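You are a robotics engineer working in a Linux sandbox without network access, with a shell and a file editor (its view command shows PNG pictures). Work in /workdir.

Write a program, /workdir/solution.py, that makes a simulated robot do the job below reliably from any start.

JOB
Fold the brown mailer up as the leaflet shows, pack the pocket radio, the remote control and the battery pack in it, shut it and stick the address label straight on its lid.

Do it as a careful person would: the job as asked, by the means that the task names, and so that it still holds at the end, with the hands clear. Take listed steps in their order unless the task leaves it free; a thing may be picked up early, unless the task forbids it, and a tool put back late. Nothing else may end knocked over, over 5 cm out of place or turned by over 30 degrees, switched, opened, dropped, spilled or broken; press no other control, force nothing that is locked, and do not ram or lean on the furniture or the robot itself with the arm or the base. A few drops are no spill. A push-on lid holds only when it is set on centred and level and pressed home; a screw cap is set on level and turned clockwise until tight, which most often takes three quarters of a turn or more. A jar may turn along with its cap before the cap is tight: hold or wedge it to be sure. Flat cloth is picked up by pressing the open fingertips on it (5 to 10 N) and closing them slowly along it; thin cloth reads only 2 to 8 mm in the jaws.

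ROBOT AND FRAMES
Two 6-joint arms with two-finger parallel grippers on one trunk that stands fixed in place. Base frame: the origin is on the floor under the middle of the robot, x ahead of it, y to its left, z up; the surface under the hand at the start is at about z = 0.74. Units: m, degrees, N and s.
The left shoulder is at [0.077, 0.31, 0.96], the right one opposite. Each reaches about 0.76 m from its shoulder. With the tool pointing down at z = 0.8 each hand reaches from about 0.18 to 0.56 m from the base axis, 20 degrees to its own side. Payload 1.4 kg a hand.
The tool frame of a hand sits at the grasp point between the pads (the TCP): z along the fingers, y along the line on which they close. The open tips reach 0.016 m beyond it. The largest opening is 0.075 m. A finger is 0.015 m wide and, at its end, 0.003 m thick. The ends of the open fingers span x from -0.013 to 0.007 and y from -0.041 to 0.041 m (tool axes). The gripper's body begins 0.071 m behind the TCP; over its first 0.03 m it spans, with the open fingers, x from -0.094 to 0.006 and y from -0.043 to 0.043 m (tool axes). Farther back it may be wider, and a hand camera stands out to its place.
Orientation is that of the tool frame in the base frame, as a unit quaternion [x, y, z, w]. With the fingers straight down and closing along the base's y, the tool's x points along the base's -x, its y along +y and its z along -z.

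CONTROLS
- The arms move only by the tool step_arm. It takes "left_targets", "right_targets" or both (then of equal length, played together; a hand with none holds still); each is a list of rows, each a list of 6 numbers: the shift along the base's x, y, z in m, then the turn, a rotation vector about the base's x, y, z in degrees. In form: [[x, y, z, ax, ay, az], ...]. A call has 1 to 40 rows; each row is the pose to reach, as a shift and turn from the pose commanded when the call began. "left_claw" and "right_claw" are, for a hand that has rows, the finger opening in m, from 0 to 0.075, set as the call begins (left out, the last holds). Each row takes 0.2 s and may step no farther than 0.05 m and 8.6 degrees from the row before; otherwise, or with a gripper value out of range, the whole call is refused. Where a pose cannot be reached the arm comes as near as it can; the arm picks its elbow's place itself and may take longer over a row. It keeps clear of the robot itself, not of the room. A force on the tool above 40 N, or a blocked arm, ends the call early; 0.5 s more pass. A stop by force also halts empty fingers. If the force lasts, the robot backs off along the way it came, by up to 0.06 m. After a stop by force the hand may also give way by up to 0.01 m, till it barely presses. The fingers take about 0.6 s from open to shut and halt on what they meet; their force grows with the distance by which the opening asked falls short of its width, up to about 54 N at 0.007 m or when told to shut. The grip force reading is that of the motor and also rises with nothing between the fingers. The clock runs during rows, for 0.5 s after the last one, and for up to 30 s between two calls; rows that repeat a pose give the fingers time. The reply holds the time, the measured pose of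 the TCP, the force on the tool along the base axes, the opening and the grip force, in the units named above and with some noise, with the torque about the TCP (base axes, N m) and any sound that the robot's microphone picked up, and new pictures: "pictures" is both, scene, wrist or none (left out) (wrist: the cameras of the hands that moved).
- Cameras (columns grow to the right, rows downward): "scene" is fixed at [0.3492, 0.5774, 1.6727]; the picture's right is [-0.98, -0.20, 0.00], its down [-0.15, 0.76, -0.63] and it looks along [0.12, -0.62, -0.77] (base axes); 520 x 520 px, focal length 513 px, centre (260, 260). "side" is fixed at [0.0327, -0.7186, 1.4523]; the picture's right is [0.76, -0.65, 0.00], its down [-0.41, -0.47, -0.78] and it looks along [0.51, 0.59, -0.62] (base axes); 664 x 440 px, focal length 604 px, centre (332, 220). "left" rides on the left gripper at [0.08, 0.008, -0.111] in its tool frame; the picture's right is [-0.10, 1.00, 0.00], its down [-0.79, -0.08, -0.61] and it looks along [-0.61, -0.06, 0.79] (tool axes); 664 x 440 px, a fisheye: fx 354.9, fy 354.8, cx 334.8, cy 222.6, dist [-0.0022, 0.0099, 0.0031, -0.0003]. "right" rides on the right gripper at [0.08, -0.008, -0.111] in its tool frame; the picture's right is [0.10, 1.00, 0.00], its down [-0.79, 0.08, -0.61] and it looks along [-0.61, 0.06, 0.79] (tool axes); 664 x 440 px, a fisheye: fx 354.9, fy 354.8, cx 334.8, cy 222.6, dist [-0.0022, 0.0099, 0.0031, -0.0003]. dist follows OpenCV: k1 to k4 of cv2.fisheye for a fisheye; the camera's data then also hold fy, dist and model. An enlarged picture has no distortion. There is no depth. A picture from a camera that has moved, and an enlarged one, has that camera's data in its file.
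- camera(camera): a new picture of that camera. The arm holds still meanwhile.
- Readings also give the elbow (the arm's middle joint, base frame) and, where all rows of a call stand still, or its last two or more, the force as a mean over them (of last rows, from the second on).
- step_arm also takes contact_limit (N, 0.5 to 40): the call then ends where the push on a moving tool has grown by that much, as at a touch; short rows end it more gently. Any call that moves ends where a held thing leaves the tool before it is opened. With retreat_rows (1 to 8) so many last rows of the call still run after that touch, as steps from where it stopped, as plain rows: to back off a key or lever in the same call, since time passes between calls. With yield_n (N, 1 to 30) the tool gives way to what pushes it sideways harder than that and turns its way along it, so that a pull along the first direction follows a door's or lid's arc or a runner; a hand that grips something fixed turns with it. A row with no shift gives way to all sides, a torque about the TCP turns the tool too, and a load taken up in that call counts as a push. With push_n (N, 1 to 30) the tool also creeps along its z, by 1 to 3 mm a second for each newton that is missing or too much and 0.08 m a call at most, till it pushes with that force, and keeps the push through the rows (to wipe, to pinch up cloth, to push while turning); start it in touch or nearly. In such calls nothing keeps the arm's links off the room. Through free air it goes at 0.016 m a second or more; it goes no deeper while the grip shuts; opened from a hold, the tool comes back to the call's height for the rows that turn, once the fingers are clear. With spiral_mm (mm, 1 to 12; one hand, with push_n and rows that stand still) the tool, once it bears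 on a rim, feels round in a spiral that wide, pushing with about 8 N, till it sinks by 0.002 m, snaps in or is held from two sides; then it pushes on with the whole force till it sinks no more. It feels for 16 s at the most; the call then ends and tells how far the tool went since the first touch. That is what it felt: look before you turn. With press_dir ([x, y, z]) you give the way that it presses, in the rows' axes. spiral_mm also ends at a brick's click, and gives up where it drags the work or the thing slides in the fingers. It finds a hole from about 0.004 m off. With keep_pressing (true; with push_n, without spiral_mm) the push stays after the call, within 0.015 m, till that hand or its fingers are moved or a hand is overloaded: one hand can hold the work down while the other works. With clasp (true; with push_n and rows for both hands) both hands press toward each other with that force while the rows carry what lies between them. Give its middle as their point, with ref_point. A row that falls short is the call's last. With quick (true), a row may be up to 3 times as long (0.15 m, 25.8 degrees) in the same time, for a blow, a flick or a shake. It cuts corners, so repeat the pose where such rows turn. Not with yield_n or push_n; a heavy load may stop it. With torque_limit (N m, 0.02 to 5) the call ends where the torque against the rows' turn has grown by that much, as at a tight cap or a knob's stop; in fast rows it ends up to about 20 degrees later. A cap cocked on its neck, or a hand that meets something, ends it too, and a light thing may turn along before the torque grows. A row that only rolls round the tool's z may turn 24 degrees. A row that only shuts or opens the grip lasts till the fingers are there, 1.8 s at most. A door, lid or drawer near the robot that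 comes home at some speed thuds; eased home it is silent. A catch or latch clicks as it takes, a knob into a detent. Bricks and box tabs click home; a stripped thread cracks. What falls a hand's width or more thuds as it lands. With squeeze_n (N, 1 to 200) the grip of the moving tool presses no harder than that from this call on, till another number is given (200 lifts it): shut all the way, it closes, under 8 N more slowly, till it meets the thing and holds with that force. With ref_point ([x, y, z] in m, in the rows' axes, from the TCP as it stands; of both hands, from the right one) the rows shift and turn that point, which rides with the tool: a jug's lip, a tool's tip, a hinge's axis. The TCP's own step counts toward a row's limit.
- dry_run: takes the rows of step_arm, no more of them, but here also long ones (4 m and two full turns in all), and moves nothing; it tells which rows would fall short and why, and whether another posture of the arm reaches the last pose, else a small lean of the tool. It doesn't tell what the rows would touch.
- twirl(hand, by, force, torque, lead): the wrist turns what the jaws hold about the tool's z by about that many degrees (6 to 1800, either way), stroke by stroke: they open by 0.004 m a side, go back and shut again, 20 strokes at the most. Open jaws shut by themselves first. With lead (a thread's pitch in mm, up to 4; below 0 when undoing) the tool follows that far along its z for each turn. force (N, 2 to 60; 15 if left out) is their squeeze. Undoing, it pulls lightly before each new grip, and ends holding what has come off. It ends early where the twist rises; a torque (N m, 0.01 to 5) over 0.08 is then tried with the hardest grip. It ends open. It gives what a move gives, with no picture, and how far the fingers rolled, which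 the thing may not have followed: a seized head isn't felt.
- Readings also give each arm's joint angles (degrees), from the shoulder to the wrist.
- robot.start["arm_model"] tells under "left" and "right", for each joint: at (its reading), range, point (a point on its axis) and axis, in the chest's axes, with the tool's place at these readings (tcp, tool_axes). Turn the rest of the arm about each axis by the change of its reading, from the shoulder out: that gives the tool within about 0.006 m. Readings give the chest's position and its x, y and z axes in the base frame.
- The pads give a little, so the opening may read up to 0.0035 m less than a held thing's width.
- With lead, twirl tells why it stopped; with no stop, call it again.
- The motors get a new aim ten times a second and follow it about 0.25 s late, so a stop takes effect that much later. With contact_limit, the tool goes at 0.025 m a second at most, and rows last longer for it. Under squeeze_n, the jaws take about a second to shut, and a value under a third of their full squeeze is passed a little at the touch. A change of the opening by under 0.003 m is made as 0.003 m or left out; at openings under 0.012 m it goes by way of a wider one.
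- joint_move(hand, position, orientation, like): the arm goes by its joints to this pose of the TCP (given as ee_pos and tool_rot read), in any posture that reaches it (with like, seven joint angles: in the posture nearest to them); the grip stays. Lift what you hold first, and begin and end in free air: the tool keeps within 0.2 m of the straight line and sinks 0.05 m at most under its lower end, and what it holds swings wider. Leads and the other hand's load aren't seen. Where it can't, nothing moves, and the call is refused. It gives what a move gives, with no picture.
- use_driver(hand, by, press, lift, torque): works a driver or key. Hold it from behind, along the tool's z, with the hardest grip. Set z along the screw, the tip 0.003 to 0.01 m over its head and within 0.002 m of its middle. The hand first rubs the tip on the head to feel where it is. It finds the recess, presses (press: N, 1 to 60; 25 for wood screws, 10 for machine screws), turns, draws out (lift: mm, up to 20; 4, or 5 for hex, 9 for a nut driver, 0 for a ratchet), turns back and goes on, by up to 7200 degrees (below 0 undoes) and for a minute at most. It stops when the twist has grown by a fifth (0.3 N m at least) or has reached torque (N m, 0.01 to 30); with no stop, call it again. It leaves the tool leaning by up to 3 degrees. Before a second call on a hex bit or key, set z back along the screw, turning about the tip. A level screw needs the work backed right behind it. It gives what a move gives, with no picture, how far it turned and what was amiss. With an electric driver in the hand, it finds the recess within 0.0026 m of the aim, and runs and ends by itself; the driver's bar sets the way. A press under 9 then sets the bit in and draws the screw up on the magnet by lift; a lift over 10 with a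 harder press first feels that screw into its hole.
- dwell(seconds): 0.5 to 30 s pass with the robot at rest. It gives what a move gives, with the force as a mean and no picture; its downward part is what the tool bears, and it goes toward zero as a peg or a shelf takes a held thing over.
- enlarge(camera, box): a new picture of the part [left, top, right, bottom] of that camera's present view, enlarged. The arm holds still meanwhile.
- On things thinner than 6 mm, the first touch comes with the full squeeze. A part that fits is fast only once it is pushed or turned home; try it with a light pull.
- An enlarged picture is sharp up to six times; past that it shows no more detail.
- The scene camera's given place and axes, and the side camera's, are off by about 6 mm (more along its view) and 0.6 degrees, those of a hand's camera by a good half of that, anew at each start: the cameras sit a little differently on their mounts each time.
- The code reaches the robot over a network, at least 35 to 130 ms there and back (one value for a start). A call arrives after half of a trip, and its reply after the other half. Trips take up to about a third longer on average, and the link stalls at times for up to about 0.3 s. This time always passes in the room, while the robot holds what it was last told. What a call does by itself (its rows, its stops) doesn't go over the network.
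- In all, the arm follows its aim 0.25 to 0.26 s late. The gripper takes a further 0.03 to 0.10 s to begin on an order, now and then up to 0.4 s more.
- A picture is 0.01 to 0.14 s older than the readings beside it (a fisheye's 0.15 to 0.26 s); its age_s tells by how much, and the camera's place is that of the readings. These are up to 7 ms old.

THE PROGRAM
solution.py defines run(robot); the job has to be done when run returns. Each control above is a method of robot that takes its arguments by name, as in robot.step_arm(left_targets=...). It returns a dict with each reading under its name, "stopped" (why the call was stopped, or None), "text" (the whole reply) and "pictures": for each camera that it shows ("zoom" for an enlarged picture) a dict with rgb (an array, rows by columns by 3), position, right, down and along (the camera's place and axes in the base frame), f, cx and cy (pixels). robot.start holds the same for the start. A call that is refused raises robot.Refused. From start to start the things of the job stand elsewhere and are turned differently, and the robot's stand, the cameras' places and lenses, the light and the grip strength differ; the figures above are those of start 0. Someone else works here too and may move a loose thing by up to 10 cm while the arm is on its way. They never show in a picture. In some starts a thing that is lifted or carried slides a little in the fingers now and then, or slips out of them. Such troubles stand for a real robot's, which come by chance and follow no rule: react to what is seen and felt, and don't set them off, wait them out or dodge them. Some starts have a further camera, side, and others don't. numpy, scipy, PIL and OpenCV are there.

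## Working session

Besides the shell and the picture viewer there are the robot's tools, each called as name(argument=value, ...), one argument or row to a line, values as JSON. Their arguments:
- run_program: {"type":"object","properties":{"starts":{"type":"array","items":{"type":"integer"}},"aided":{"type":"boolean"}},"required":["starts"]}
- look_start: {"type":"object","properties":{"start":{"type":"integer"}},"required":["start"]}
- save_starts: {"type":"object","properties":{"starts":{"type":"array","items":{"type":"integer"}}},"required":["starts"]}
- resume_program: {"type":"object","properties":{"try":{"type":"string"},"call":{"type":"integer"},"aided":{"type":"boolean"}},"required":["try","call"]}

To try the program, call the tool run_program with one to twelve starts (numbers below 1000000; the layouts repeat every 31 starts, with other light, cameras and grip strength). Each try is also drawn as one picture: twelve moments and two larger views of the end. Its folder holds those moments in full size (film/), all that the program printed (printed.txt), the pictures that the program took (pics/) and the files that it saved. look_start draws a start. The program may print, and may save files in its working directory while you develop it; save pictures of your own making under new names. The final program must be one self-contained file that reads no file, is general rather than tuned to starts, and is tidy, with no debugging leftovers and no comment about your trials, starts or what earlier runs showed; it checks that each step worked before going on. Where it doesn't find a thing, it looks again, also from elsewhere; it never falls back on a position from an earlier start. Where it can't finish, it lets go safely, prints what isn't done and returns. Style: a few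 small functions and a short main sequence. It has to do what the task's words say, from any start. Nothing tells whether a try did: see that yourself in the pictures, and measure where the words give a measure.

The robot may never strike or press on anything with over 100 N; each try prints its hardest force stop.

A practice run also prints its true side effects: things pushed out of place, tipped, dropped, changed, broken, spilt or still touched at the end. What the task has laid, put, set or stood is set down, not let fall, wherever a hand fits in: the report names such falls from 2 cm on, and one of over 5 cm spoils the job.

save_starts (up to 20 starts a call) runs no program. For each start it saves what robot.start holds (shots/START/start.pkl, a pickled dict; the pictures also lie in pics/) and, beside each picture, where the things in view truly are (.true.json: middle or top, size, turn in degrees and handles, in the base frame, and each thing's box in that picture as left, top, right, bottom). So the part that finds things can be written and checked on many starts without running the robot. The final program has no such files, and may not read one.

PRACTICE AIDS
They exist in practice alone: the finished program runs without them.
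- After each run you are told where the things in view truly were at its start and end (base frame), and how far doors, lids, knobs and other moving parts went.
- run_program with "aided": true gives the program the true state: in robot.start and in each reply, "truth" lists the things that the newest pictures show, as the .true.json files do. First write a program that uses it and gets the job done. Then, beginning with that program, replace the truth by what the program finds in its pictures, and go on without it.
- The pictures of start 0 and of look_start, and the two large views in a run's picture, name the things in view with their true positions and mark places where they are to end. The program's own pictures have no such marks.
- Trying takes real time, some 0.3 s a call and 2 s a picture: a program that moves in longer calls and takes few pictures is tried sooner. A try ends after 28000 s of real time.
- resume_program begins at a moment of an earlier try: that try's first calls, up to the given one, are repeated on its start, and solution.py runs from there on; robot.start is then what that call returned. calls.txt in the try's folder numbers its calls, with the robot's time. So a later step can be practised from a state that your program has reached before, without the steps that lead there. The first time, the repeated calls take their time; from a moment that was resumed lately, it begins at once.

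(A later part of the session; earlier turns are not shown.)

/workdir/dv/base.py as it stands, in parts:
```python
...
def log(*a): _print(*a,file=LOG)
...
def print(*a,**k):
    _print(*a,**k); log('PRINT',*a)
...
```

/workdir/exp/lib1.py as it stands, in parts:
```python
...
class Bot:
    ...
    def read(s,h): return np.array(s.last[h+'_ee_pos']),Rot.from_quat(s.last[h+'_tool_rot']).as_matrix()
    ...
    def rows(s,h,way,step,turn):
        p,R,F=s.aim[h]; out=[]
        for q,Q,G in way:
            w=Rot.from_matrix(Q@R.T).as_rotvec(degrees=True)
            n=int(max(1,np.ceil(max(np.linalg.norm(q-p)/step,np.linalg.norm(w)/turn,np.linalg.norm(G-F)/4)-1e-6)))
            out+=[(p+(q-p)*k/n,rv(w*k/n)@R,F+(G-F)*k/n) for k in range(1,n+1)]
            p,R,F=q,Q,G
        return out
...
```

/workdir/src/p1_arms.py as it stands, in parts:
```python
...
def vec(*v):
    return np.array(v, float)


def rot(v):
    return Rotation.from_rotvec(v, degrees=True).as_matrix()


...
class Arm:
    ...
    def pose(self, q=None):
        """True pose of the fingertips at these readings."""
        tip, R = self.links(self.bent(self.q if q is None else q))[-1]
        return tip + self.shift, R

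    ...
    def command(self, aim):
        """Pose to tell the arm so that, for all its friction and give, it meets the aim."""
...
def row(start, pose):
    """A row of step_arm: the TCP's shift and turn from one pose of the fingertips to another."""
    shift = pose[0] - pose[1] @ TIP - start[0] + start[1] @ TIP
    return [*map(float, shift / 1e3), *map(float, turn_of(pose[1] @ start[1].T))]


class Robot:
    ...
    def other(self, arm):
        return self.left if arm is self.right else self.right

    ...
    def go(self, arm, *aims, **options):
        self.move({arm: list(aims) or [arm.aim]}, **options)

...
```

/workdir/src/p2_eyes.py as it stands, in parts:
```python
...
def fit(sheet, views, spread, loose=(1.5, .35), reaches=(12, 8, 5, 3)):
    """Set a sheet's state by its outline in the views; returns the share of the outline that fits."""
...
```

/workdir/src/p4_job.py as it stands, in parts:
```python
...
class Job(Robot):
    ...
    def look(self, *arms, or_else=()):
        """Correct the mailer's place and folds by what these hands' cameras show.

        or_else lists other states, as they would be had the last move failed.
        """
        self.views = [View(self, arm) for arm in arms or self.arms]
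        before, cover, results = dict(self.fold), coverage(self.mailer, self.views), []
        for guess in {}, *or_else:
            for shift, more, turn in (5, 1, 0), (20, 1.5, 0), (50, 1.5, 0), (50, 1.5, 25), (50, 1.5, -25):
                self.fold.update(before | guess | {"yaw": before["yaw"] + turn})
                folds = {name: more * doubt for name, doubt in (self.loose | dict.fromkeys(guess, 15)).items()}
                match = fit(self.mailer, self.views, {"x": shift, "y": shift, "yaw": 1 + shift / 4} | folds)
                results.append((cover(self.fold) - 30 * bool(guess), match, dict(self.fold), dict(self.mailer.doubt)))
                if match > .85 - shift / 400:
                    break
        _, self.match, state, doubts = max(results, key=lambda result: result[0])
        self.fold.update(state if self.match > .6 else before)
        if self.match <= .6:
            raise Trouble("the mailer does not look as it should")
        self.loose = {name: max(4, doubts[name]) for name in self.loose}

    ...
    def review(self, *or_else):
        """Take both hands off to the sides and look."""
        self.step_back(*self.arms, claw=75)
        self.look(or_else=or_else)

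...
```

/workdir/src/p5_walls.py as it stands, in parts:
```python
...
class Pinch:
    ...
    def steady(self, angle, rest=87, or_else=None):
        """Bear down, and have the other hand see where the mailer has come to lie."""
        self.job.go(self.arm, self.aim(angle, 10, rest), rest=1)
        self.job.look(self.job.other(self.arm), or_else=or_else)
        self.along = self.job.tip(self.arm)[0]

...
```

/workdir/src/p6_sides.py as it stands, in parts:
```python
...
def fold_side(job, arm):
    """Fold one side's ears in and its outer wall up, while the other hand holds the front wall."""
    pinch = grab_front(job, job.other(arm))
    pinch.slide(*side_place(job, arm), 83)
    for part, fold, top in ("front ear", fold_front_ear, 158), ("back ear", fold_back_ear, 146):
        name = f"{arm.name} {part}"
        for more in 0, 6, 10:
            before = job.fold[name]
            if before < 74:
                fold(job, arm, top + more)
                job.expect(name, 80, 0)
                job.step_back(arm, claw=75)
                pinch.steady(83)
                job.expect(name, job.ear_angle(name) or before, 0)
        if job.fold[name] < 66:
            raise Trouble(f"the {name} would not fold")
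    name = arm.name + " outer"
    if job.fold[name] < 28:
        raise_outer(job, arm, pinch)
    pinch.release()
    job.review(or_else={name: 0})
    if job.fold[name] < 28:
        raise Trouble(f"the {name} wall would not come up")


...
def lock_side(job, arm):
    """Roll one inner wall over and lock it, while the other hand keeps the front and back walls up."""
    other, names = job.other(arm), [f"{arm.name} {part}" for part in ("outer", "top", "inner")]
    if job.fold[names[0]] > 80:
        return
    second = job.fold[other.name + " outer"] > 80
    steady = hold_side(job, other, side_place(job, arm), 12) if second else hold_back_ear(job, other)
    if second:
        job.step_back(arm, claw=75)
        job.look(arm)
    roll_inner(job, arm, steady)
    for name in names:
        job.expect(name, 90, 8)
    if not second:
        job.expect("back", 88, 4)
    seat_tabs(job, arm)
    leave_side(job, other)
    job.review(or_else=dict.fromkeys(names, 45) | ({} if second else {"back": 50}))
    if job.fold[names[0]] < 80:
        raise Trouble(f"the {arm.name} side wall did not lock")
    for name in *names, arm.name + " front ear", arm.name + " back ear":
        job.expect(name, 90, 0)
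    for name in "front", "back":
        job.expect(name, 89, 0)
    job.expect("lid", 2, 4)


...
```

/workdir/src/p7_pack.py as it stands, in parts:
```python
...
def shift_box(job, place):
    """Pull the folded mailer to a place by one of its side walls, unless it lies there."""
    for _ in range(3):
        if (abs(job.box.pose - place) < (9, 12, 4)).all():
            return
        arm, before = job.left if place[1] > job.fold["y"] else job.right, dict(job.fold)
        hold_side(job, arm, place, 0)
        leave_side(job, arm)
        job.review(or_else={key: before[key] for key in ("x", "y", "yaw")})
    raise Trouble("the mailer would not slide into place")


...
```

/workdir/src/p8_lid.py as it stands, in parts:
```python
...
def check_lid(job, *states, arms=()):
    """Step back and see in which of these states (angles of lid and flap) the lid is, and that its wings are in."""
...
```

```bash
cd /workdir && cat src/p5_walls.py
```

```text
# ---------------------------------------------------------------- front and back wall

WALL = 67.5
FRONT, BACK = vec(0, -54, 1.3), vec(0, 54, 1.3)


def ray(angle):
    """Direction from the front hinge along a wall that is folded up by that angle."""
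    return vec(0, -cos(angle), sin(angle))


def slide_flat(job, goal):
    """Clamp the flat mailer lightly by two of its ears, with fingertips on the table, and slide it."""
    way = [Place(*pose) for pose in np.linspace(job.box.pose, goal, 7)]

    def aim(arm, hold, place, gap=0, z=2, force=(0, 0, 0)):
        return place.aim((arm.side * (149 + gap), hold[0], z), closing_x(arm.side, *hold[1:]), force)

    def merit(arm, hold):
        aims = [aim(arm, hold, place, 12, z) for place in (way[0], way[-1]) for z in (2, 90)]
        return min(headroom(job, arm, aims), aims[0].tip[0] - job.edge - 10, 20) - (hold[1] + abs(hold[2])) / 20

    holds = {arm: max(product((-79, 79), (4, 20), (20, 0, -20, -40)), key=partial(merit, arm)) for arm in job.arms}
    job.travel({arm: aim(arm, holds[arm], way[0], 12, 90) for arm in job.arms}, claw=0)
    job.press({arm: aim(arm, holds[arm], way[0], 12, 0) for arm in job.arms}, 3)
    level = {arm: job.tip(arm)[2] for arm in job.arms}
    job.both(lambda arm: [aim(arm, holds[arm], place, 0, level[arm], (-4 * arm.side, 0, -3)) for place in way], step=10, turn=3)
    job.both(lambda arm: [aim(arm, holds[arm], way[-1], gap, z) for gap, z in ((0, level[arm]), (4, 15), (12, 90))], step=20)
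    job.mailer.put(*goal)


def lay_out(job):
    """Bring the flat mailer square before the robot, with its front wall on the table."""
    turn = np.interp(job.edge, (260, 350), (0, 14))
    x = max(job.edge + 135 + turn / 2, np.clip(job.fold["x"], 380, 400))
    job.review()
    for _ in range(4):
        before = {key: job.fold[key] for key in ("x", "y", "yaw")}
        goal = vec(x, roomy_y(job, x, -90 - turn, -75), -90 - turn)
        if (abs(goal - job.box.pose) < (10, 25, 8 - turn / 4)).all():
            return
        slide_flat(job, goal + (3, 0, 0))
        job.review(or_else=before)
    raise Trouble("the mailer would not slide into place")


def pry_front(job, along, pitch):
    """Grip the flat front wall between its hinge and its edge, and roll it up a little."""
    arm, box, inner = job.right, job.box, vec(0, -37.5, 0)

    def aim(point, tilt, at, push=0, torque=0):
        return box.aim(point, closing_y(1, -tilt, pitch), (0, 0, -push), (torque, 0, 0), at)

    foot = vec(along, -49.5, 0)
    job.travel({arm: aim(foot + 70 * Z, -2, inner)}, claw=75)
    job.go(arm, aim(foot + 16 * Z, -2, inner))
    job.go(arm, aim(foot + 2 * Z, -2, inner), step=5)
    foot[2] = job.tip(arm, inner)[2]
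    job.go(arm, aim(foot, -2, inner, 20, .75))
    job.go(arm, aim(foot, -2, .95 * inner, 20, .75), claw=WALL - 6, squeeze=16, rest=4)
    inner = inner * arm.opening / 75
    foot = job.tip(arm, inner)
    job.go(arm, *[aim(foot, tilt, inner, 20, -.2 * (tilt > -2)) for tilt in range(-2, 39, 2)], step=4, rest=3)
    job.go(arm, aim(foot, 38, inner), claw=75, rest=2)
    job.go(arm, aim(foot + (0, -10, 25), 38, inner), aim(foot + (0, -10, 70), 12, inner))


def pinch_front(job, along, pitch):
    """Close on the edge of the slanting front wall and follow it up; returns the radius of the pinch."""
    arm, box, start, lean = job.right, job.box, job.fold["front"], 15
    depth = (WALL * sin(start) - 4.7 + 6 * sin(pitch)) / cos(lean)

    def span(angle):
        return max(3, depth * cos(angle + lean) / sin(angle + lean) + 3)

    def aim(angle, opening, gap=0):
        edge = FRONT + along * X + WALL * ray(angle)
        return box.aim(edge - depth * ray(90 - lean) + (opening / 2 - gap) * ray(180 - lean),
                       closing_y(1, lean, pitch), (0, 0, -3 * (angle > start)))

    opening = min(75, span(start) + 18)
    ready, back = aim(start, opening, 9), box.axes @ ray(90 - lean)
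    job.travel({arm: ready.shifted(25 * back + 45 * Z)}, claw=opening)
    job.go(arm, ready.shifted(15 * back))
    job.go(arm, ready, step=3)
    job.go(arm, aim(start, span(start)), claw=0, squeeze=25, rest=3)
    if start < 46:
        job.go(arm, *[aim(angle, span(angle)) for angle in np.arange(start + 4, 50, 4)], step=6)
    job.go(arm, *[aim(angle, span(angle)) for angle in np.linspace(max(49, start), 75, 8)[1:]],
           claw=0, squeeze=200, step=6, rest=2)
    return min(WALL - 8, (job.tip(arm)[2] - 1.3) / sin(75))


def raise_front(job):
    """Work the front wall up until the right hand holds it deep between its fingers."""
    arm = job.right
    for attempt in range(12):
        along, angle = (60, 45, 70)[attempt % 3], job.fold["front"]
        if angle < 11:
            pry_front(job, along, (-20, -14, -26)[attempt % 3] - max(0, job.fold["x"] - 430) / 7)
            job.expect("front", 12, 8)
        else:
            radius = pinch_front(job, 60, -20 if angle < 34 else -30)
            if arm.opening > 1 and angle >= 34:
                job.expect("front", 75, 6)
                return
            if arm.opening > 1:
                def aim(angle, roll, *load):
                    return job.box.aim(FRONT + 60 * X + radius * ray(angle), closing_y(1, roll, -20), *load)
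                job.go(arm, *[aim(t, 86 - t, (0, 0, -5), (-.25, 0, 0)) for t in (80, 85, 90)], rest=15)
                job.go(arm, *[aim(t, 15) for t in (80, 70, 60, 50)])
            job.expect("front", 44 if arm.opening > 1 else angle)
            job.let_go(arm, 50, 50)
        job.review()
    raise Trouble("the front wall would not come up")


class Pinch:
    """A hand's hold on the front wall, by which it steadies, tilts or slides the mailer."""

    def __init__(self, job, arm, pitch):
        self.job, self.arm, self.pitch = job, arm, pitch
        self.along, self.radius = job.tip(arm)[0], (job.tip(arm)[2] - 1.3) / sin(job.fold["front"])

    def aim(self, angle, push=0, rest=87):
        return self.job.box.aim(FRONT + self.along * X + self.radius * ray(angle), closing_y(self.arm.side, 90 - angle, self.pitch),
                                (0, 0, -push), (-.41 * np.radians(angle - rest), 0, 0))

    def slide(self, x, y, yaw, angle, rest=87):
        job = self.job
        job.go(self.arm, self.aim(angle, 0, rest))
        job.mailer.put(x, y, yaw)
        job.go(self.arm, self.aim(angle, 0, rest), step=12, turn=3)
        job.expect("front", angle, 4)
        self.steady(angle, rest)

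    def steady(self, angle, rest=87, or_else=None):
        """Bear down, and have the other hand see where the mailer has come to lie."""
        self.job.go(self.arm, self.aim(angle, 10, rest), rest=1)
        self.job.look(self.job.other(self.arm), or_else=or_else)
        self.along = self.job.tip(self.arm)[0]

    def release(self):
        """Bend the wall past upright, to make good what its crease has lost, and let it go."""
        self.job.go(self.arm, self.aim(95, 5), rest=8)
        self.job.go(self.arm, self.aim(87))
        self.job.let_go(self.arm, 30, 100)
        self.job.expect("front", 86, 5)


def hold_down(job, point):
    """Pin a flat panel to the table with the left hand, which leans out of the right one's way."""
    aim = job.box.aim((*point, 3), pointing(-1, 42, 5, Y))
    job.travel({job.left: aim.shifted(job.box.axes @ (-40, 0, 125))}, claw=0)
    job.go(job.left, aim.shifted(90 * Z))
    job.press({job.left: aim}, 18)


def raise_back(job):
    """Crease the back wall: pin the lid, and carry the base up and over by the front wall."""
    arm, pinch = job.right, Pinch(job, job.right, -30)
    x = max(375, job.edge + 20) - 54
    pinch.slide(x, roomy_y(job, x, -95, -75), -95, 80, 50)
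    hold_down(job, (-50, 155))
    box, pinned, hinge, extra = job.box, job.tip(job.left)[1], BACK + pinch.along * X, 0

    def aim(lift, effort=1):
        wall = np.interp(lift, (0, 10, 50, 90, 145), (82, 86, 102, 106, 114))
        force = effort * ((np.interp(lift, (0, 50, 90, 145), (1, 3, 5.5, 6.5)) + extra) * ray(lift + 90)
                          - np.interp(lift, (5, 20, 50), (0, 6, 9)) * ray(lift))
        lever = pinch.radius * ray(wall)
        return box.aim(hinge + 106 * ray(lift) + lever, closing_y(1, 90 - wall, -30), force, np.cross(force, lever) / 1e3)

    job.go(arm, aim(0, 0), aim(6, 0))
    for low, high in zip((6, 20, 35, 50, 65, 80, 95, 105), (20, 35, 50, 65, 80, 95, 105, 112)):
        job.go(arm, *map(aim, np.linspace(low, high, 4)[1:]))
        hinge[1] = BACK[1] + job.tip(job.left)[1] - pinned
        _, y, z = box.axes.T @ arm.pose()[1][:, 2]
        _, y, z = job.tip(arm) - pinch.radius * ray(np.degrees(np.arctan2(-z, y))) - hinge
        extra = np.clip(extra + .4 * (high - np.degrees(np.arctan2(z, -y))), -4, 8)
        if arm.opening < 1:
            raise Trouble("the front wall slipped from the fingers")
    job.go(arm, aim(112), rest=15)
    extra = 0
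    job.go(arm, *[aim(lift, max(0, lift - 50) / 70) for lift in range(105, 44, -5)])
    job.go(job.left, job.left.aim.slack(), job.left.aim.shifted(50 * Z), job.left.aim.shifted(box.axes @ (-100, -15, 107)),
           job.left.aim.shifted(box.axes @ (-170, -115, 130)))
    x = max(385, job.edge + 75)
    goal = x, roomy_y(job, x, -92, -75), -92
    box = Place(*(box.pose + goal) / 2)
    job.go(arm, *[aim(lift, 0) for lift in range(40, -1, -5)])
    job.mailer.put(*box.pose)
    job.expect("back", 49, 10)
    job.step_back(job.left)
    pinch.slide(*goal, 80, 55)
    if job.fold["back"] < 38:
        raise Trouble("the back wall did not take its crease")


def overbend_front(job):
    """Press the front wall nearly flat on the base, so that it springs back to upright."""
    arm, along, outer = job.right, job.tip(job.right)[0], vec(0, 17, 0)
    hold_down(job, (-55, 28))
    pin = job.left.aim

    def push(angle, effort=1):
        return effort * .41 * np.radians(.42 * angle + 9.3) / .052 * ray(angle + 90)

    def aim(angle, effort=1, more=0):
        point = FRONT + along * X + 52 * ray(angle) + (1.3 + max(0, 15.5 * cos(angle))) * ray(angle - 90)
        return job.box.aim(point, closing_y(1, 0, -35), push(angle, effort) - more * Z, at=outer)

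    def sweep(angles, efforts, **options):
        job.move({arm: list(map(aim, angles, efforts)),
                  job.left: [pin._replace(load=pin.load - np.r_[job.box.axes @ (push(*a) * (.6, .6, 0)), 0, 0, 0])
                             for a in zip(angles, efforts)]}, **options)

    sweep([80], [1], claw={arm: 34}, rest=1)
    sweep(np.linspace(85, 170, 15), np.ones(15), rest=1)
    for more in (5, 10, 14, 18, 22):
        if arm.strain < 32:
            job.go(arm, aim(170, 1, more), rest=3)
    job.go(arm, rest=12)
    angles = np.linspace(165, 76, 16)
    sweep(angles, np.clip((angles - 88) / 77, 0, 1))
    job.move({arm: [arm.aim.shifted(60 * Z)], job.left: [pin.slack(), pin.shifted(90 * Z), pin.shifted(job.box.axes @ (-130, -20, 130))]})
    job.expect("front", 87, 8)
    for side in job.arms:
        job.expect(side.name + " front ear", -45, 0)
    job.review()
    if job.fold["front"] < 80:
        raise Trouble("the front wall does not stay up")


def raise_walls(job):
    if job.fold["front"] < 11:
        lay_out(job)
    raise_front(job)
    if job.fold["back"] < 38:
        raise_back(job)
    overbend_front(job)
```

```bash
cd /workdir && python3 - <<'E'
def sub(p,*pairs):
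    s=open(p).read()
    for a,b in zip(pairs[::2],pairs[1::2]):
        assert a in s,(p,a); s=s.replace(a,b)
    open(p,'w').write(s)
sub('src/p4_job.py','''                self.fold.update(before | guess | {"yaw": before["yaw"] + turn})
''','''                self.fold.update(before | guess)
                self.fold["yaw"] += turn
''','match = fit(self.mailer, self.views, {"x": shift, "y": shift, "yaw": 1 + shift / 4} | folds)','match = fit(self.mailer, self.views, folds | {"x": shift, "y": shift, "yaw": 1 + shift / 4})')
sub('src/p5_walls.py','job.review(or_else=before)','job.review(before)','def steady(self, angle, rest=87, or_else=None):','def steady(self, angle, rest=87):','self.job.look(self.job.other(self.arm), or_else=or_else)','self.job.look(self.job.other(self.arm))')
sub('src/p6_sides.py','job.review(or_else={name: 0})','job.review({name: 0})','job.review(or_else=dict.fromkeys(names, 45)','job.review(dict.fromkeys(names, 45)')
sub('src/p7_pack.py','job.review(or_else={key','job.review({key')
E
cat > sub.py <<'E'
def sub(p,*pairs):
    p=p if '/' in p or p.endswith('.py') else __import__('glob').glob('/workdir/src/%s*.py'%p)[0]
    s=open(p).read()
    for a,b in zip(pairs[::2],pairs[1::2]):
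        assert a in s,(p,a); s=s.replace(a,b)
    open(p,'w').write(s)
E
cat > lw <<'E'
#!/usr/bin/env python3
# ./lw RUN_startN a b : moves with the watch lines merged
import re,sys,glob
L=open(glob.glob('/workdir/runs/%s*/log.txt'%sys.argv[1])[0]).read().split('\n'); a,b=map(int,sys.argv[2:4]); out=[]; n=0
for l in L:
    if l.startswith('  #'): n=int(l.split()[0][1:])
    if not a<=n<=b: continue
    l2=re.sub(r' o[\d.]+',lambda m:m[0] if float(m[0][2:])>.05 and float(m[0][2:])<15 else '',re.sub(r'<[a-z_]*:[0-9]*','',re.sub(' +',' ',l))).replace('[ ','[').replace(' ]',']').replace('. ',' ').replace('.]',']')
    if l.startswith('  #'): out.append(re.sub(r' t\d+','',l2))
    elif l.startswith('    W'): out[-1]+='|'+l2[3:]
    elif l.startswith('LOOK'): out.append(re.sub(r' \w+=(-?\d+)>\1\([^)]*\)~\d+','',l2))
    else: out.append(l2)
print('\n'.join(o[:230] for o in out))
E
chmod +x lw; ./dr -later 2>&1 | cut -c1-200; ./b w
```

```text
calls 63 rows 701
calls 63 rows 696
hold_side:202<shift_box:11<shut:145 lhand:flap n31 2:2 4:2 | lfing:flap n1 20:4
fold_wings:32<shut:146 larm:body n30 0:28 2:28 | rarm:body n30 0:28 2:28
come_over:55<press_lid:64<crease_flap:107<shut:148 rhand:flap n31 0:5 2:5
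press_lid:65<crease_flap:107<shut:148 rhand:flap n31 0:0 2:0
press_lid:66<crease_flap:107<shut:148 rhand:flap n31 0:1 2:1 | rhand:lid n31 0:0 2:0
press_lid:67<crease_flap:107<shut:148 rhand:flap n31 0:2 2:2
push:86<crease_flap:111<shut:148 rhand:flap n31 0:1 2:1
push:86<crease_flap:113<shut:148 rhand:flap n31 0:1 2:1
push:86<crease_flap:115<shut:148 rhand:flap n31 0:1 2:1
push:86<crease_flap:117<shut:148 rhand:flap n31 0:1 2:1
__init__:78<tuck_flap:129<shut:150 lhand:lid n31 0:3 2:3
push:86<tuck_flap:131<shut:150 lhand:lid n31 0:3 2:3
push:86<tuck_flap:132<shut:150 lhand:lid n31 0:3 2:3 | LR n31 0:37 2:37
push:86<tuck_flap:133<shut:150 lhand:lid n31 0:3 2:3 | LR n31 0:39 2:39 | rhand:flap n31 0:1 2:1
push:86<tuck_flap:134<shut:150 rhand:flap n31 0:1 2:1 | lhand:lid n31 0:3 2:3
peel_label:180<stick_label:196 rhand:body n6 18:14 4:26 | rarm:body n1 18:19
peel_label:182<stick_label:196 rhand:body n1 18:21 | rarm:body n1 18:26
stick_label:212 r margin n4 22:2 28:2
stick_label TROUBLE the right arm can't reach [ 35 n1 26:0 | TROUBLE the right arm can't reach [ 43 n1 25:0
stick_label:211 r margin n1 5:4
stick_label:205 rhand:feeder n2 19:7 27:7
peel_label:177<stick_label:196 r margin n1 25:1
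1864 solution.py
```

resume_program(
  try="119_start14",
  call=422,
  aided=true,
)

```text
start 14: the program ran to its end; ended at 670 s after 59 calls; force stops 0; side effects: none; picture: runs/122_start14/film.png
truly, at the start (base frame, m): brown mailer middle [0.376, -0.081, 0.741], turned -82.0 degrees; pocket radio middle [0.334, 0.216, 0.748], turned -82.0 degrees; brown mailer inside top [0.38, -0.08, 0.743], turned -82.0 degrees; remote control middle [0.462, 0.275, 0.748], turned -116.0 degrees; battery pack middle [0.545, 0.192, 0.748], turned -96.0 degrees; address label middle [0.449, -0.428, 0.815], turned -71.0 degrees; brown mailer front wall middle [0.289, -0.093, 0.741], turned to 0.0 degrees (shut 90.0, open 0.0); brown mailer right front ear middle [0.306, -0.21, 0.741], turned to -0.0 degrees (shut 90.0, open 0.0); brown mailer right outer wall middle [0.393, -0.212, 0.741], turned to -0.0 degrees (shut 90.0, open 0.0); brown mailer left front ear middle [0.274, 0.025, 0.741], turned to -0.0 degrees (shut 90.0, open 0.0); brown mailer right wall top middle [0.398, -0.249, 0.741], turned to 0.0 degrees (shut 90.0, open 0.0); brown mailer back wall middle [0.463, -0.069, 0.741], turned to -0.0 degrees (shut 90.0, open 0.0); brown mailer left outer wall middle [0.358, 0.05, 0.741], turned to -0.0 degrees (shut 90.0, open 0.0); brown mailer right back ear middle [0.477, -0.187, 0.741], turned to 0.0 degrees (shut 90.0, open 0.0); brown mailer right inner wall middle [0.403, -0.286, 0.741], turned to 0.0 degrees (shut 90.0, open 0.0); brown mailer left wall top middle [0.353, 0.087, 0.741], turned to 0.0 degrees (shut 90.0, open 0.0)
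truly, at the end (base frame, m): brown mailer middle [0.41, -0.002, 0.741], turned -89.0 degrees; pocket radio middle [0.415, -0.003, 0.751], turned -88.0 degrees; brown mailer inside top [0.414, -0.002, 0.743], turned -89.0 degrees; remote control middle [0.413, -0.007, 0.767], turned 92.0 degrees; battery pack middle [0.413, -0.003, 0.782], turned -88.0 degrees; address label middle [0.449, -0.428, 0.815], turned -71.0 degrees; brown mailer back wall middle [0.463, -0.001, 0.776], turned to 91.1 degrees (shut 90.0, open 0.0); brown mailer lid middle [0.414, -0.002, 0.83], turned to 66.0 degrees (shut 90.0, open 0.0); brown mailer left lid wing middle [0.403, 0.085, 0.807], turned to 88.7 degrees (shut 90.0, open 0.0); brown mailer left inner wall middle [0.408, 0.089, 0.777], turned to 93.5 degrees (shut 90.0, open 0.0); brown mailer left wall top middle [0.408, 0.093, 0.81], turned to 85.9 degrees (shut 90.0, open 0.0); brown mailer left outer wall middle [0.408, 0.096, 0.776], turned to 89.6 degrees (shut 90.0, open 0.0); brown mailer front wall middle [0.355, -0.003, 0.775], turned to 89.5 degrees (shut 90.0, open 0.0); brown mailer right lid wing middle [0.406, -0.09, 0.807], turned to 88.7 degrees (shut 90.0, open 0.0); brown mailer right inner wall middle [0.411, -0.094, 0.777], turned to 93.6 degrees (shut 90.0, open 0.0); brown mailer right wall top middle [0.411, -0.097, 0.81], turned to 85.8 degrees (shut 90.0, open 0.0)
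truly, parts that move: brown mailer front wall turns from 90 (shut) to 0 (open) degrees: 0 at the start, 0 to 89.5 on the way, 89.5 at the end; brown mailer right front ear turns from 90 (shut) to 0 (open) degrees: -0 at the start, -0 to 89.5 on the way, 89.5 at the end; brown mailer right outer wall turns from 90 (shut) to 0 (open) degrees: -0 at the start, -0 to 89.6 on the way, 89.6 at the end; brown mailer left front ear turns from 90 (shut) to 0 (open) degrees: -0 at the start, -0 to -0 on the way, -0 at the end; brown mailer right wall top turns from 90 (shut) to 0 (open) degrees: 0 at the start, 0 to 85.8 on the way, 85.8 at the end; brown mailer back wall turns from 90 (shut) to 0 (open) degrees: -0 at the start, -0 to 91.1 on the way, 91.1 at the end; brown mailer left outer wall turns from 90 (shut) to 0 (open) degrees: -0 at the start, -0 to 89.8 on the way, 89.6 at the end; brown mailer right back ear turns from 90 (shut) to 0 (open) degrees: 0 at the start, 0 to 89.5 on the way, 89.5 at the end
FAILED 8 shut row 1 steps farther than a row can; nothing moved
```

```bash
cd /workdir && ./lw 122 458 500
```

```text
 #461 come_over:1560 R[158 36 180]>[158 37 180] f[0 1 -1] s2 |li=26 [0 -2 -0]
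 #463 come_over:1561 R[8 36 160]>[7 36 160] f[0 0 0] s2 |li=26 [0 -2 -0]
 #465 press_lid:1571 R[8 -34 78]>[5 -24 82] f[2 -2 -3] s4 |li=86 [3 -2 1]
 #467 press_lid:1572 R[8 -5 141]>[8 -5 141] f[0 0 0] s4 |li=66 [3 -2 1]
 #469 press_lid:1573 R[130 -5 165]>[132 -5 164] f[0 0 0] s3 |li=66 [3 -2 1]
 #471 check_lid:1552 R[190 -35 150]>[190 -37 149] f[0 0 0] s1 |li=66 [3 -2 1]
LOOK 2 #473 check_lid:1553 m0.93 0.5s [413.3 -3.5 -88.2] > [410.3 -3.8 -89.1] err [0.3 -1.8 -0.1] li=58>67(66)~0 fl=-4>6(1)~1
 #474 __init__:1582 L[-140 90 130]>[-141 92 131] o14.8 f[1 1 -2] s1 |li=66 [0 -2 -0]
 #476 __init__:1583 L[0 72 50]>[1 73 51] f[1 0 -1] s3 |li=66 [0 -2 -0]
 #478 __init__:1584 L[0 58 50]>[-3 61 48] f[1 0 -1] s9 |li=66 [0 -2 -0]
 #479 come_over:1560 R[146 -83 169]>[190 -31 149] f[0 0 0] s1 !! row 1 steps farther than a row can; nothing moved |li=66 [0 -2 -0]
PRINT FAILED 8 shut row 1 steps farther than a row can; nothing moved
FAILED row 1 steps farther than a row can; nothing moved
```

```bash
cd /workdir && python3 - <<'E'
from sub import sub
sub('p1','from itertools import product','from itertools import accumulate, product',
'''class Robot:
''','''def within_row(last, pose):
    """The pose, or as much of the way to it as one row may go."""
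    shift, turn = np.split(vec(*row(last, pose)), 2)
    share = 1 / max(1, np.linalg.norm(shift) / .048, np.linalg.norm(turn) / 8.4)
    return last[0] + share * (pose[0] - last[0]), rot(share * turn) @ last[1]


class Robot:
''',
'poses = {arm: [arm.command(aim) for aim in path] for arm, path in rows.items()}','poses = {arm: [*accumulate(map(arm.command, path), within_row, initial=arm.told)][1:] for arm, path in rows.items()}')
sub('p8','check_lid(job, (58, job.fold["flap"]))','check_lid(job, (62, job.fold["flap"]))')
E
./b w
```

```text
1871 solution.py
```

resume_program(
  try="119_start14",
  call=422,
  aided=true,
)

```text
start 14: the program ran to its end; ended at 786 s after 142 calls; force stops 0; side effects: none; picture: runs/123_start14/film.png
truly, at the start (base frame, m): brown mailer middle [0.376, -0.081, 0.741], turned -82.0 degrees; pocket radio middle [0.334, 0.216, 0.748], turned -82.0 degrees; brown mailer inside top [0.38, -0.08, 0.743], turned -82.0 degrees; remote control middle [0.462, 0.275, 0.748], turned -116.0 degrees; battery pack middle [0.545, 0.192, 0.748], turned -96.0 degrees; address label middle [0.449, -0.428, 0.815], turned -71.0 degrees; brown mailer front wall middle [0.289, -0.093, 0.741], turned to 0.0 degrees (shut 90.0, open 0.0); brown mailer right front ear middle [0.306, -0.21, 0.741], turned to -0.0 degrees (shut 90.0, open 0.0); brown mailer right outer wall middle [0.393, -0.212, 0.741], turned to -0.0 degrees (shut 90.0, open 0.0); brown mailer left front ear middle [0.274, 0.025, 0.741], turned to -0.0 degrees (shut 90.0, open 0.0); brown mailer right wall top middle [0.398, -0.249, 0.741], turned to 0.0 degrees (shut 90.0, open 0.0); brown mailer back wall middle [0.463, -0.069, 0.741], turned to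 -0.0 degrees (shut 90.0, open 0.0); brown mailer left outer wall middle [0.358, 0.05, 0.741], turned to -0.0 degrees (shut 90.0, open 0.0); brown mailer right back ear middle [0.477, -0.187, 0.741], turned to 0.0 degrees (shut 90.0, open 0.0); brown mailer right inner wall middle [0.403, -0.286, 0.741], turned to 0.0 degrees (shut 90.0, open 0.0); brown mailer left wall top middle [0.353, 0.087, 0.741], turned to 0.0 degrees (shut 90.0, open 0.0)
truly, at the end (base frame, m): brown mailer middle [0.453, -0.013, 0.741], turned -91.0 degrees; pocket radio middle [0.46, -0.016, 0.751], turned -92.0 degrees; remote control middle [0.458, -0.019, 0.767], turned 89.0 degrees; battery pack middle [0.46, -0.015, 0.782], turned -92.0 degrees; address label middle [0.449, -0.428, 0.815], turned -71.0 degrees; brown mailer right wall top middle [0.452, -0.109, 0.81], turned to 85.9 degrees (shut 90.0, open 0.0); brown mailer right outer wall middle [0.452, -0.112, 0.776], turned to 89.6 degrees (shut 90.0, open 0.0); brown mailer right lid wing middle [0.454, -0.101, 0.782], turned to 89.1 degrees (shut 90.0, open 0.0); brown mailer left wall top middle [0.454, 0.082, 0.809], turned to 92.1 degrees (shut 90.0, open 0.0); brown mailer right inner wall middle [0.452, -0.105, 0.777], turned to 93.5 degrees (shut 90.0, open 0.0); brown mailer left outer wall middle [0.454, 0.085, 0.776], turned to 89.6 degrees (shut 90.0, open 0.0); brown mailer left lid wing middle [0.456, 0.074, 0.782], turned to 89.0 degrees (shut 90.0, open 0.0); brown mailer left inner wall middle [0.454, 0.078, 0.776], turned to 87.3 degrees (shut 90.0, open 0.0); brown mailer lid middle [0.454, -0.013, 0.807], turned to 91.4 degrees (shut 90.0, open 0.0); brown mailer front wall middle [0.399, -0.013, 0.775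], turned to 89.3 degrees (shut 90.0, open 0.0); brown mailer tuck flap middle [0.402, -0.013, 0.774], turned to 88.2 degrees (shut 90.0, open 0.0)
truly, parts that move: brown mailer front wall turns from 90 (shut) to 0 (open) degrees: 0 at the start, 0 to 91.2 on the way, 89.3 at the end; brown mailer right front ear turns from 90 (shut) to 0 (open) degrees: -0 at the start, -0 to 89.5 on the way, 89.5 at the end; brown mailer right outer wall turns from 90 (shut) to 0 (open) degrees: -0 at the start, -0 to 89.6 on the way, 89.6 at the end; brown mailer left front ear turns from 90 (shut) to 0 (open) degrees: -0 at the start, -0 to -0 on the way, -0 at the end; brown mailer right wall top turns from 90 (shut) to 0 (open) degrees: 0 at the start, 0 to 85.9 on the way, 85.9 at the end; brown mailer back wall turns from 90 (shut) to 0 (open) degrees: -0 at the start, -0 to 91.1 on the way, 91.1 at the end; brown mailer left outer wall turns from 90 (shut) to 0 (open) degrees: -0 at the start, -0 to 90.3 on the way, 89.6 at the end; brown mailer right back ear turns from 90 (shut) to 0 (open) degrees: 0 at the start, 0 to 89.5 on the way, 89.5 at the end
FAILED 9 stick_label the mailer would not slide into place
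```

```bash
cd /workdir && ./lw 123 478 600
```

```text
 #478 __init__:1591 L[0 58 50]>[-1 60 48] f[1 0 -1] s9 |li=65 [1 -1 -0]
 #480 come_over:1567 R[146 -81 172]>[146 -81 173] f[0 1 -1] s2 |li=64 [1 -1 -0]
 #482 come_over:1568 R[-4 -81 152]>[-3 -80 152] f[0 0 0] s2 |li=64 [1 -1 -0]
 #484 push:1599 R[-4 -89 43]>[-3 -86 48] f[-2 6 -8] s9 L[0 58 50]>[0 57 49] f[0 -3 0] s3 |fl=50 li=86 [1 -1 -0]
 #486 push:1599 R[-4 -125 150]>[-3 -124 150] f[1 -1 1] s4 L[0 58 50]>[0 59 49] f[0 0 0] s1 |li=63 fl=25 [1 -1 -0]
 #488 push:1599 R[-4 -108 98]>[-2 -108 96] f[1 -1 2] s3 L[0 58 50]>[0 59 49] f[0 0 0] s1 |fl=25 li=63 [1 -1 -0]
 #490 push:1599 R[-4 -34 78]>[5 -32 77] f[-2 5 -2] s6 L[0 58 50]>[2 63 51] f[-1 -5 0] s3 |fl=115 li=39 [-5 3 -5]
 #492 push:1599 R[-4 -105 125]>[-3 -106 124] f[1 -1 1] s3 L[0 58 50]>[1 64 52] f[-1 -1 0] s3 |li=39 fl=62 [-4 3 -5]
 #494 crease_flap:1631 R[126 -105 150]>[125 -107 148] f[1 -1 2] s4 |li=39 [-4 3 -5]
 #496 check_lid:1559 R[190 -35 150]>[192 -35 149] f[0 0 0] s3 |li=39 [-4 3 -5]
LOOK 3 #498 check_lid:1560 m0.98 0.6s [414.2 -3.3 -89] > [418.7 -7.4 -84.9] err [0.7 -1.4 -0.9] li=39>41(39)~0 fl=63>61(?)~1
 #499 __init__:1591 L[0 58 50]>[1 61 49] f[-1 0 0] s1 |li=39 [2 -1 -1]
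 #501 come_over:1567 R[158 -31 208]>[159 -31 208] f[0 0 0] s2 |li=39 [2 -1 -1]
 #503 come_over:1568 R[8 -31 188]>[7 -32 188] f[-1 1 -1] s2 |fl=62 li=39 [2 -1 -1]
 #505 push:1599 R[8 -33 164]>[9 -35 163] f[-1 1 -1] s3 L[0 58 50]>[1 61 49] f[-1 -1 0] s3 |fl=62 li=39 [2 -1 -1]
 #507 push:1599 R[8 -14 123]>[10 -13 124] f[-1 6 -2] s7 L[0 58 50]>[3 57 50] f[0 -4 0] s2 |fl=122 li=45 [1 -0 -2]
 #509 push:1599 R[8 -31 76]>[10 -16 89] f[-2 4 -4] s5 L[0 58 50]>[3 58 50] f[-1 -4 0] s4 |fl=131 li=66 [1 -0 -2]
 #511 push:1599 R[8 -42 155]>[8 -40 155] f[0 0 1] s2 L[0 58 50]>[-1 59 50] f[0 0 0] s3 |fl=107 li=60 [15 1 -2]
 #513 tuck_flap:1648 R[138 -42 165]>[139 -41 164] f[1 -2 1] s2 |li=60 fl=107 [15 1 -2]
 #515 check_lid:1559 R[190 -35 150]>[191 -36 151] f[0 0 0] s4 |li=60 fl=107 [15 1 -2]
LOOK 4 #517 check_lid:1560 m0.97 0.6s [418.7 -7.4 -84.9] > [409.1 -9.7 -83.5] err [5.1 -1.7 -0.5] li=62>61(60)~1 fl=105>104(107)~2
 #518 leave:1602 L[-200 75 140]>[-201 74 140] f[1 1 0] s5 |fl=107 li=60 [5 -2 -1]
 #520 come_over:1567 R[150 -9 157]>[151 -11 154] o10.4 f[0 0 1] s1 |li=60 fl=107 [5 -2 -1]
 #522 come_over:1568 R[0 -9 137]>[0 -10 137] f[0 0 -1] s1 |li=60 fl=107 [5 -2 -1]
 #524 press_lid:1578 R[0 -34 74]>[0 -31 72] f[0 -1 -9] s14 |li=92 fl=88 [5 -2 -1]
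 #526 press_lid:1579 R[0 -5 141]>[0 -5 141] f[0 0 0] s3 |li=92 fl=88 [5 -2 -1]
 #528 press_lid:1580 R[130 -5 165]>[132 -6 166] f[-1 0 -1] s4 |li=92 fl=88 [5 -2 -1]
 #530 check_lid:1559 L[-191 -30 150]>[-190 -29 151] f[0 0 0] s1 R[189 -40 150]>[190 -41 147] f[0 0 1] s1 |li=92 [5 -2 -1]
LOOK 5 #533 check_lid:1560 m0.90 1.3s [409.1 -9.7 -83.5] > [407.7 -9.8 -83.3] err [3.7 -1.8 -0.3] li=91>112(92)~0
MARK 9 call 534 t 748.2 real 118 pics 60
STEP 9 stick_label
 #535 hold_side:1323 L[-95 -5 125]>[-96 -5 123] f[0 -1 1] s2 
 #536 hold_side:1324 L[-95 -5 35]>[-76 21 69] f[-1 -3 -8] s10 
 #537 hold_side:1325 L[-95 -5 35]>[-81 23 70] o7.3 f[0 -4 -8] s10 
 #538 hold_side:1329 L[-95 -5 35]>[-72 21 70] o6.7 f[-2 -2 -7] s10 
 #539 leave_side:1334 L[-95 -5 35]>[-72 21 70] o6.7 f[-2 -2 -7] s10 
 #540 leave_side:1335 L[-95 -5 35]>[-77 22 68] f[-2 -3 -5] s8 
 #541 leave_side:1336 L[-96 -5 125]>[-95 -5 127] f[0 0 0] s4 
 #542 shift_box:1392 L[-190 -35 150]>[-191 -34 151] f[0 0 0] s3 R[190 -35 150]>[191 -34 149] f[0 0 0] s3 
LOOK 6 #544 shift_box:1392 m0.90 0.4s [450 0 -90] > [452.3 -14.6 -90.6] err [3.3 -1.6 -0.6]
 #545 hold_side:1323 L[-95 -5 125]>[-95 -4 124] f[0 0 1] s1 
 #546 hold_side:1324 L[-95 -5 35]>[-78 21 70] f[-1 -2 -6] s6 
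 #547 hold_side:1325 L[-95 -5 35]>[-83 23 70] o6.7 f[0 -3 -7] s8 
 #548 hold_side:1329 L[-95 -5 35]>[-72 25 71] o6.7 f[-3 -6 -4] s5 
 #549 leave_side:1334 L[-95 -5 35]>[-72 25 71] o6.7 f[-3 -6 -4] s6 
 #550 leave_side:1335 L[-95 -5 35]>[-77 23 68] f[-2 -6 -3] s4 
 #551 leave_side:1336 L[-96 -5 125]>[-95 -5 126] f[0 0 0] s2 
 #552 shift_box:1392 L[-190 -35 150]>[-191 -32 150] f[0 0 0] s1 R[190 -35 150]>[190 -34 150] f[0 0 0] s3 
LOOK 7 #554 shift_box:1392 m0.90 0.4s [450 0 -90] > [457.5 -12.9 -92.1] err [2.5 -0.9 -0.1]
 #555 hold_side:1323 L[-95 -5 125]>[-94 -6 124] f[0 0 0] s3 
 #556 hold_side:1324 L[-95 -5 35]>[-80 23 70] f[-2 -5 -5] s7 
 #557 hold_side:1325 L[-95 -5 35]>[-84 24 71] o6.7 f[0 -5 -6] s8 
 #558 hold_side:1329 L[-95 -5 35]>[-77 26 71] o6.7 f[-2 -7 -4] s5 
 #559 leave_side:1334 L[-95 -5 35]>[-77 26 71] o6.7 f[-2 -7 -4] s6 
 #560 leave_side:1335 L[-95 -5 35]>[-81 23 68] f[-2 -7 -4] s4 
 #561 leave_side:1336 L[-96 -5 125]>[-96 -4 126] f[0 0 0] s3 
 #562 shift_box:1392 L[-190 -35 150]>[-190 -36 150] f[0 0 1] s3 R[190 -35 150]>[190 -33 150] f[0 0 0] s2 
LOOK 8 #564 shift_box:1392 m0.90 0.4s [450 0 -90] > [456.2 -14.9 -90.9] err [3.2 -1.9 0.1]
PRINT FAILED 9 stick_label the mailer would not slide into place
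FAILED the mailer would not slide into place
```

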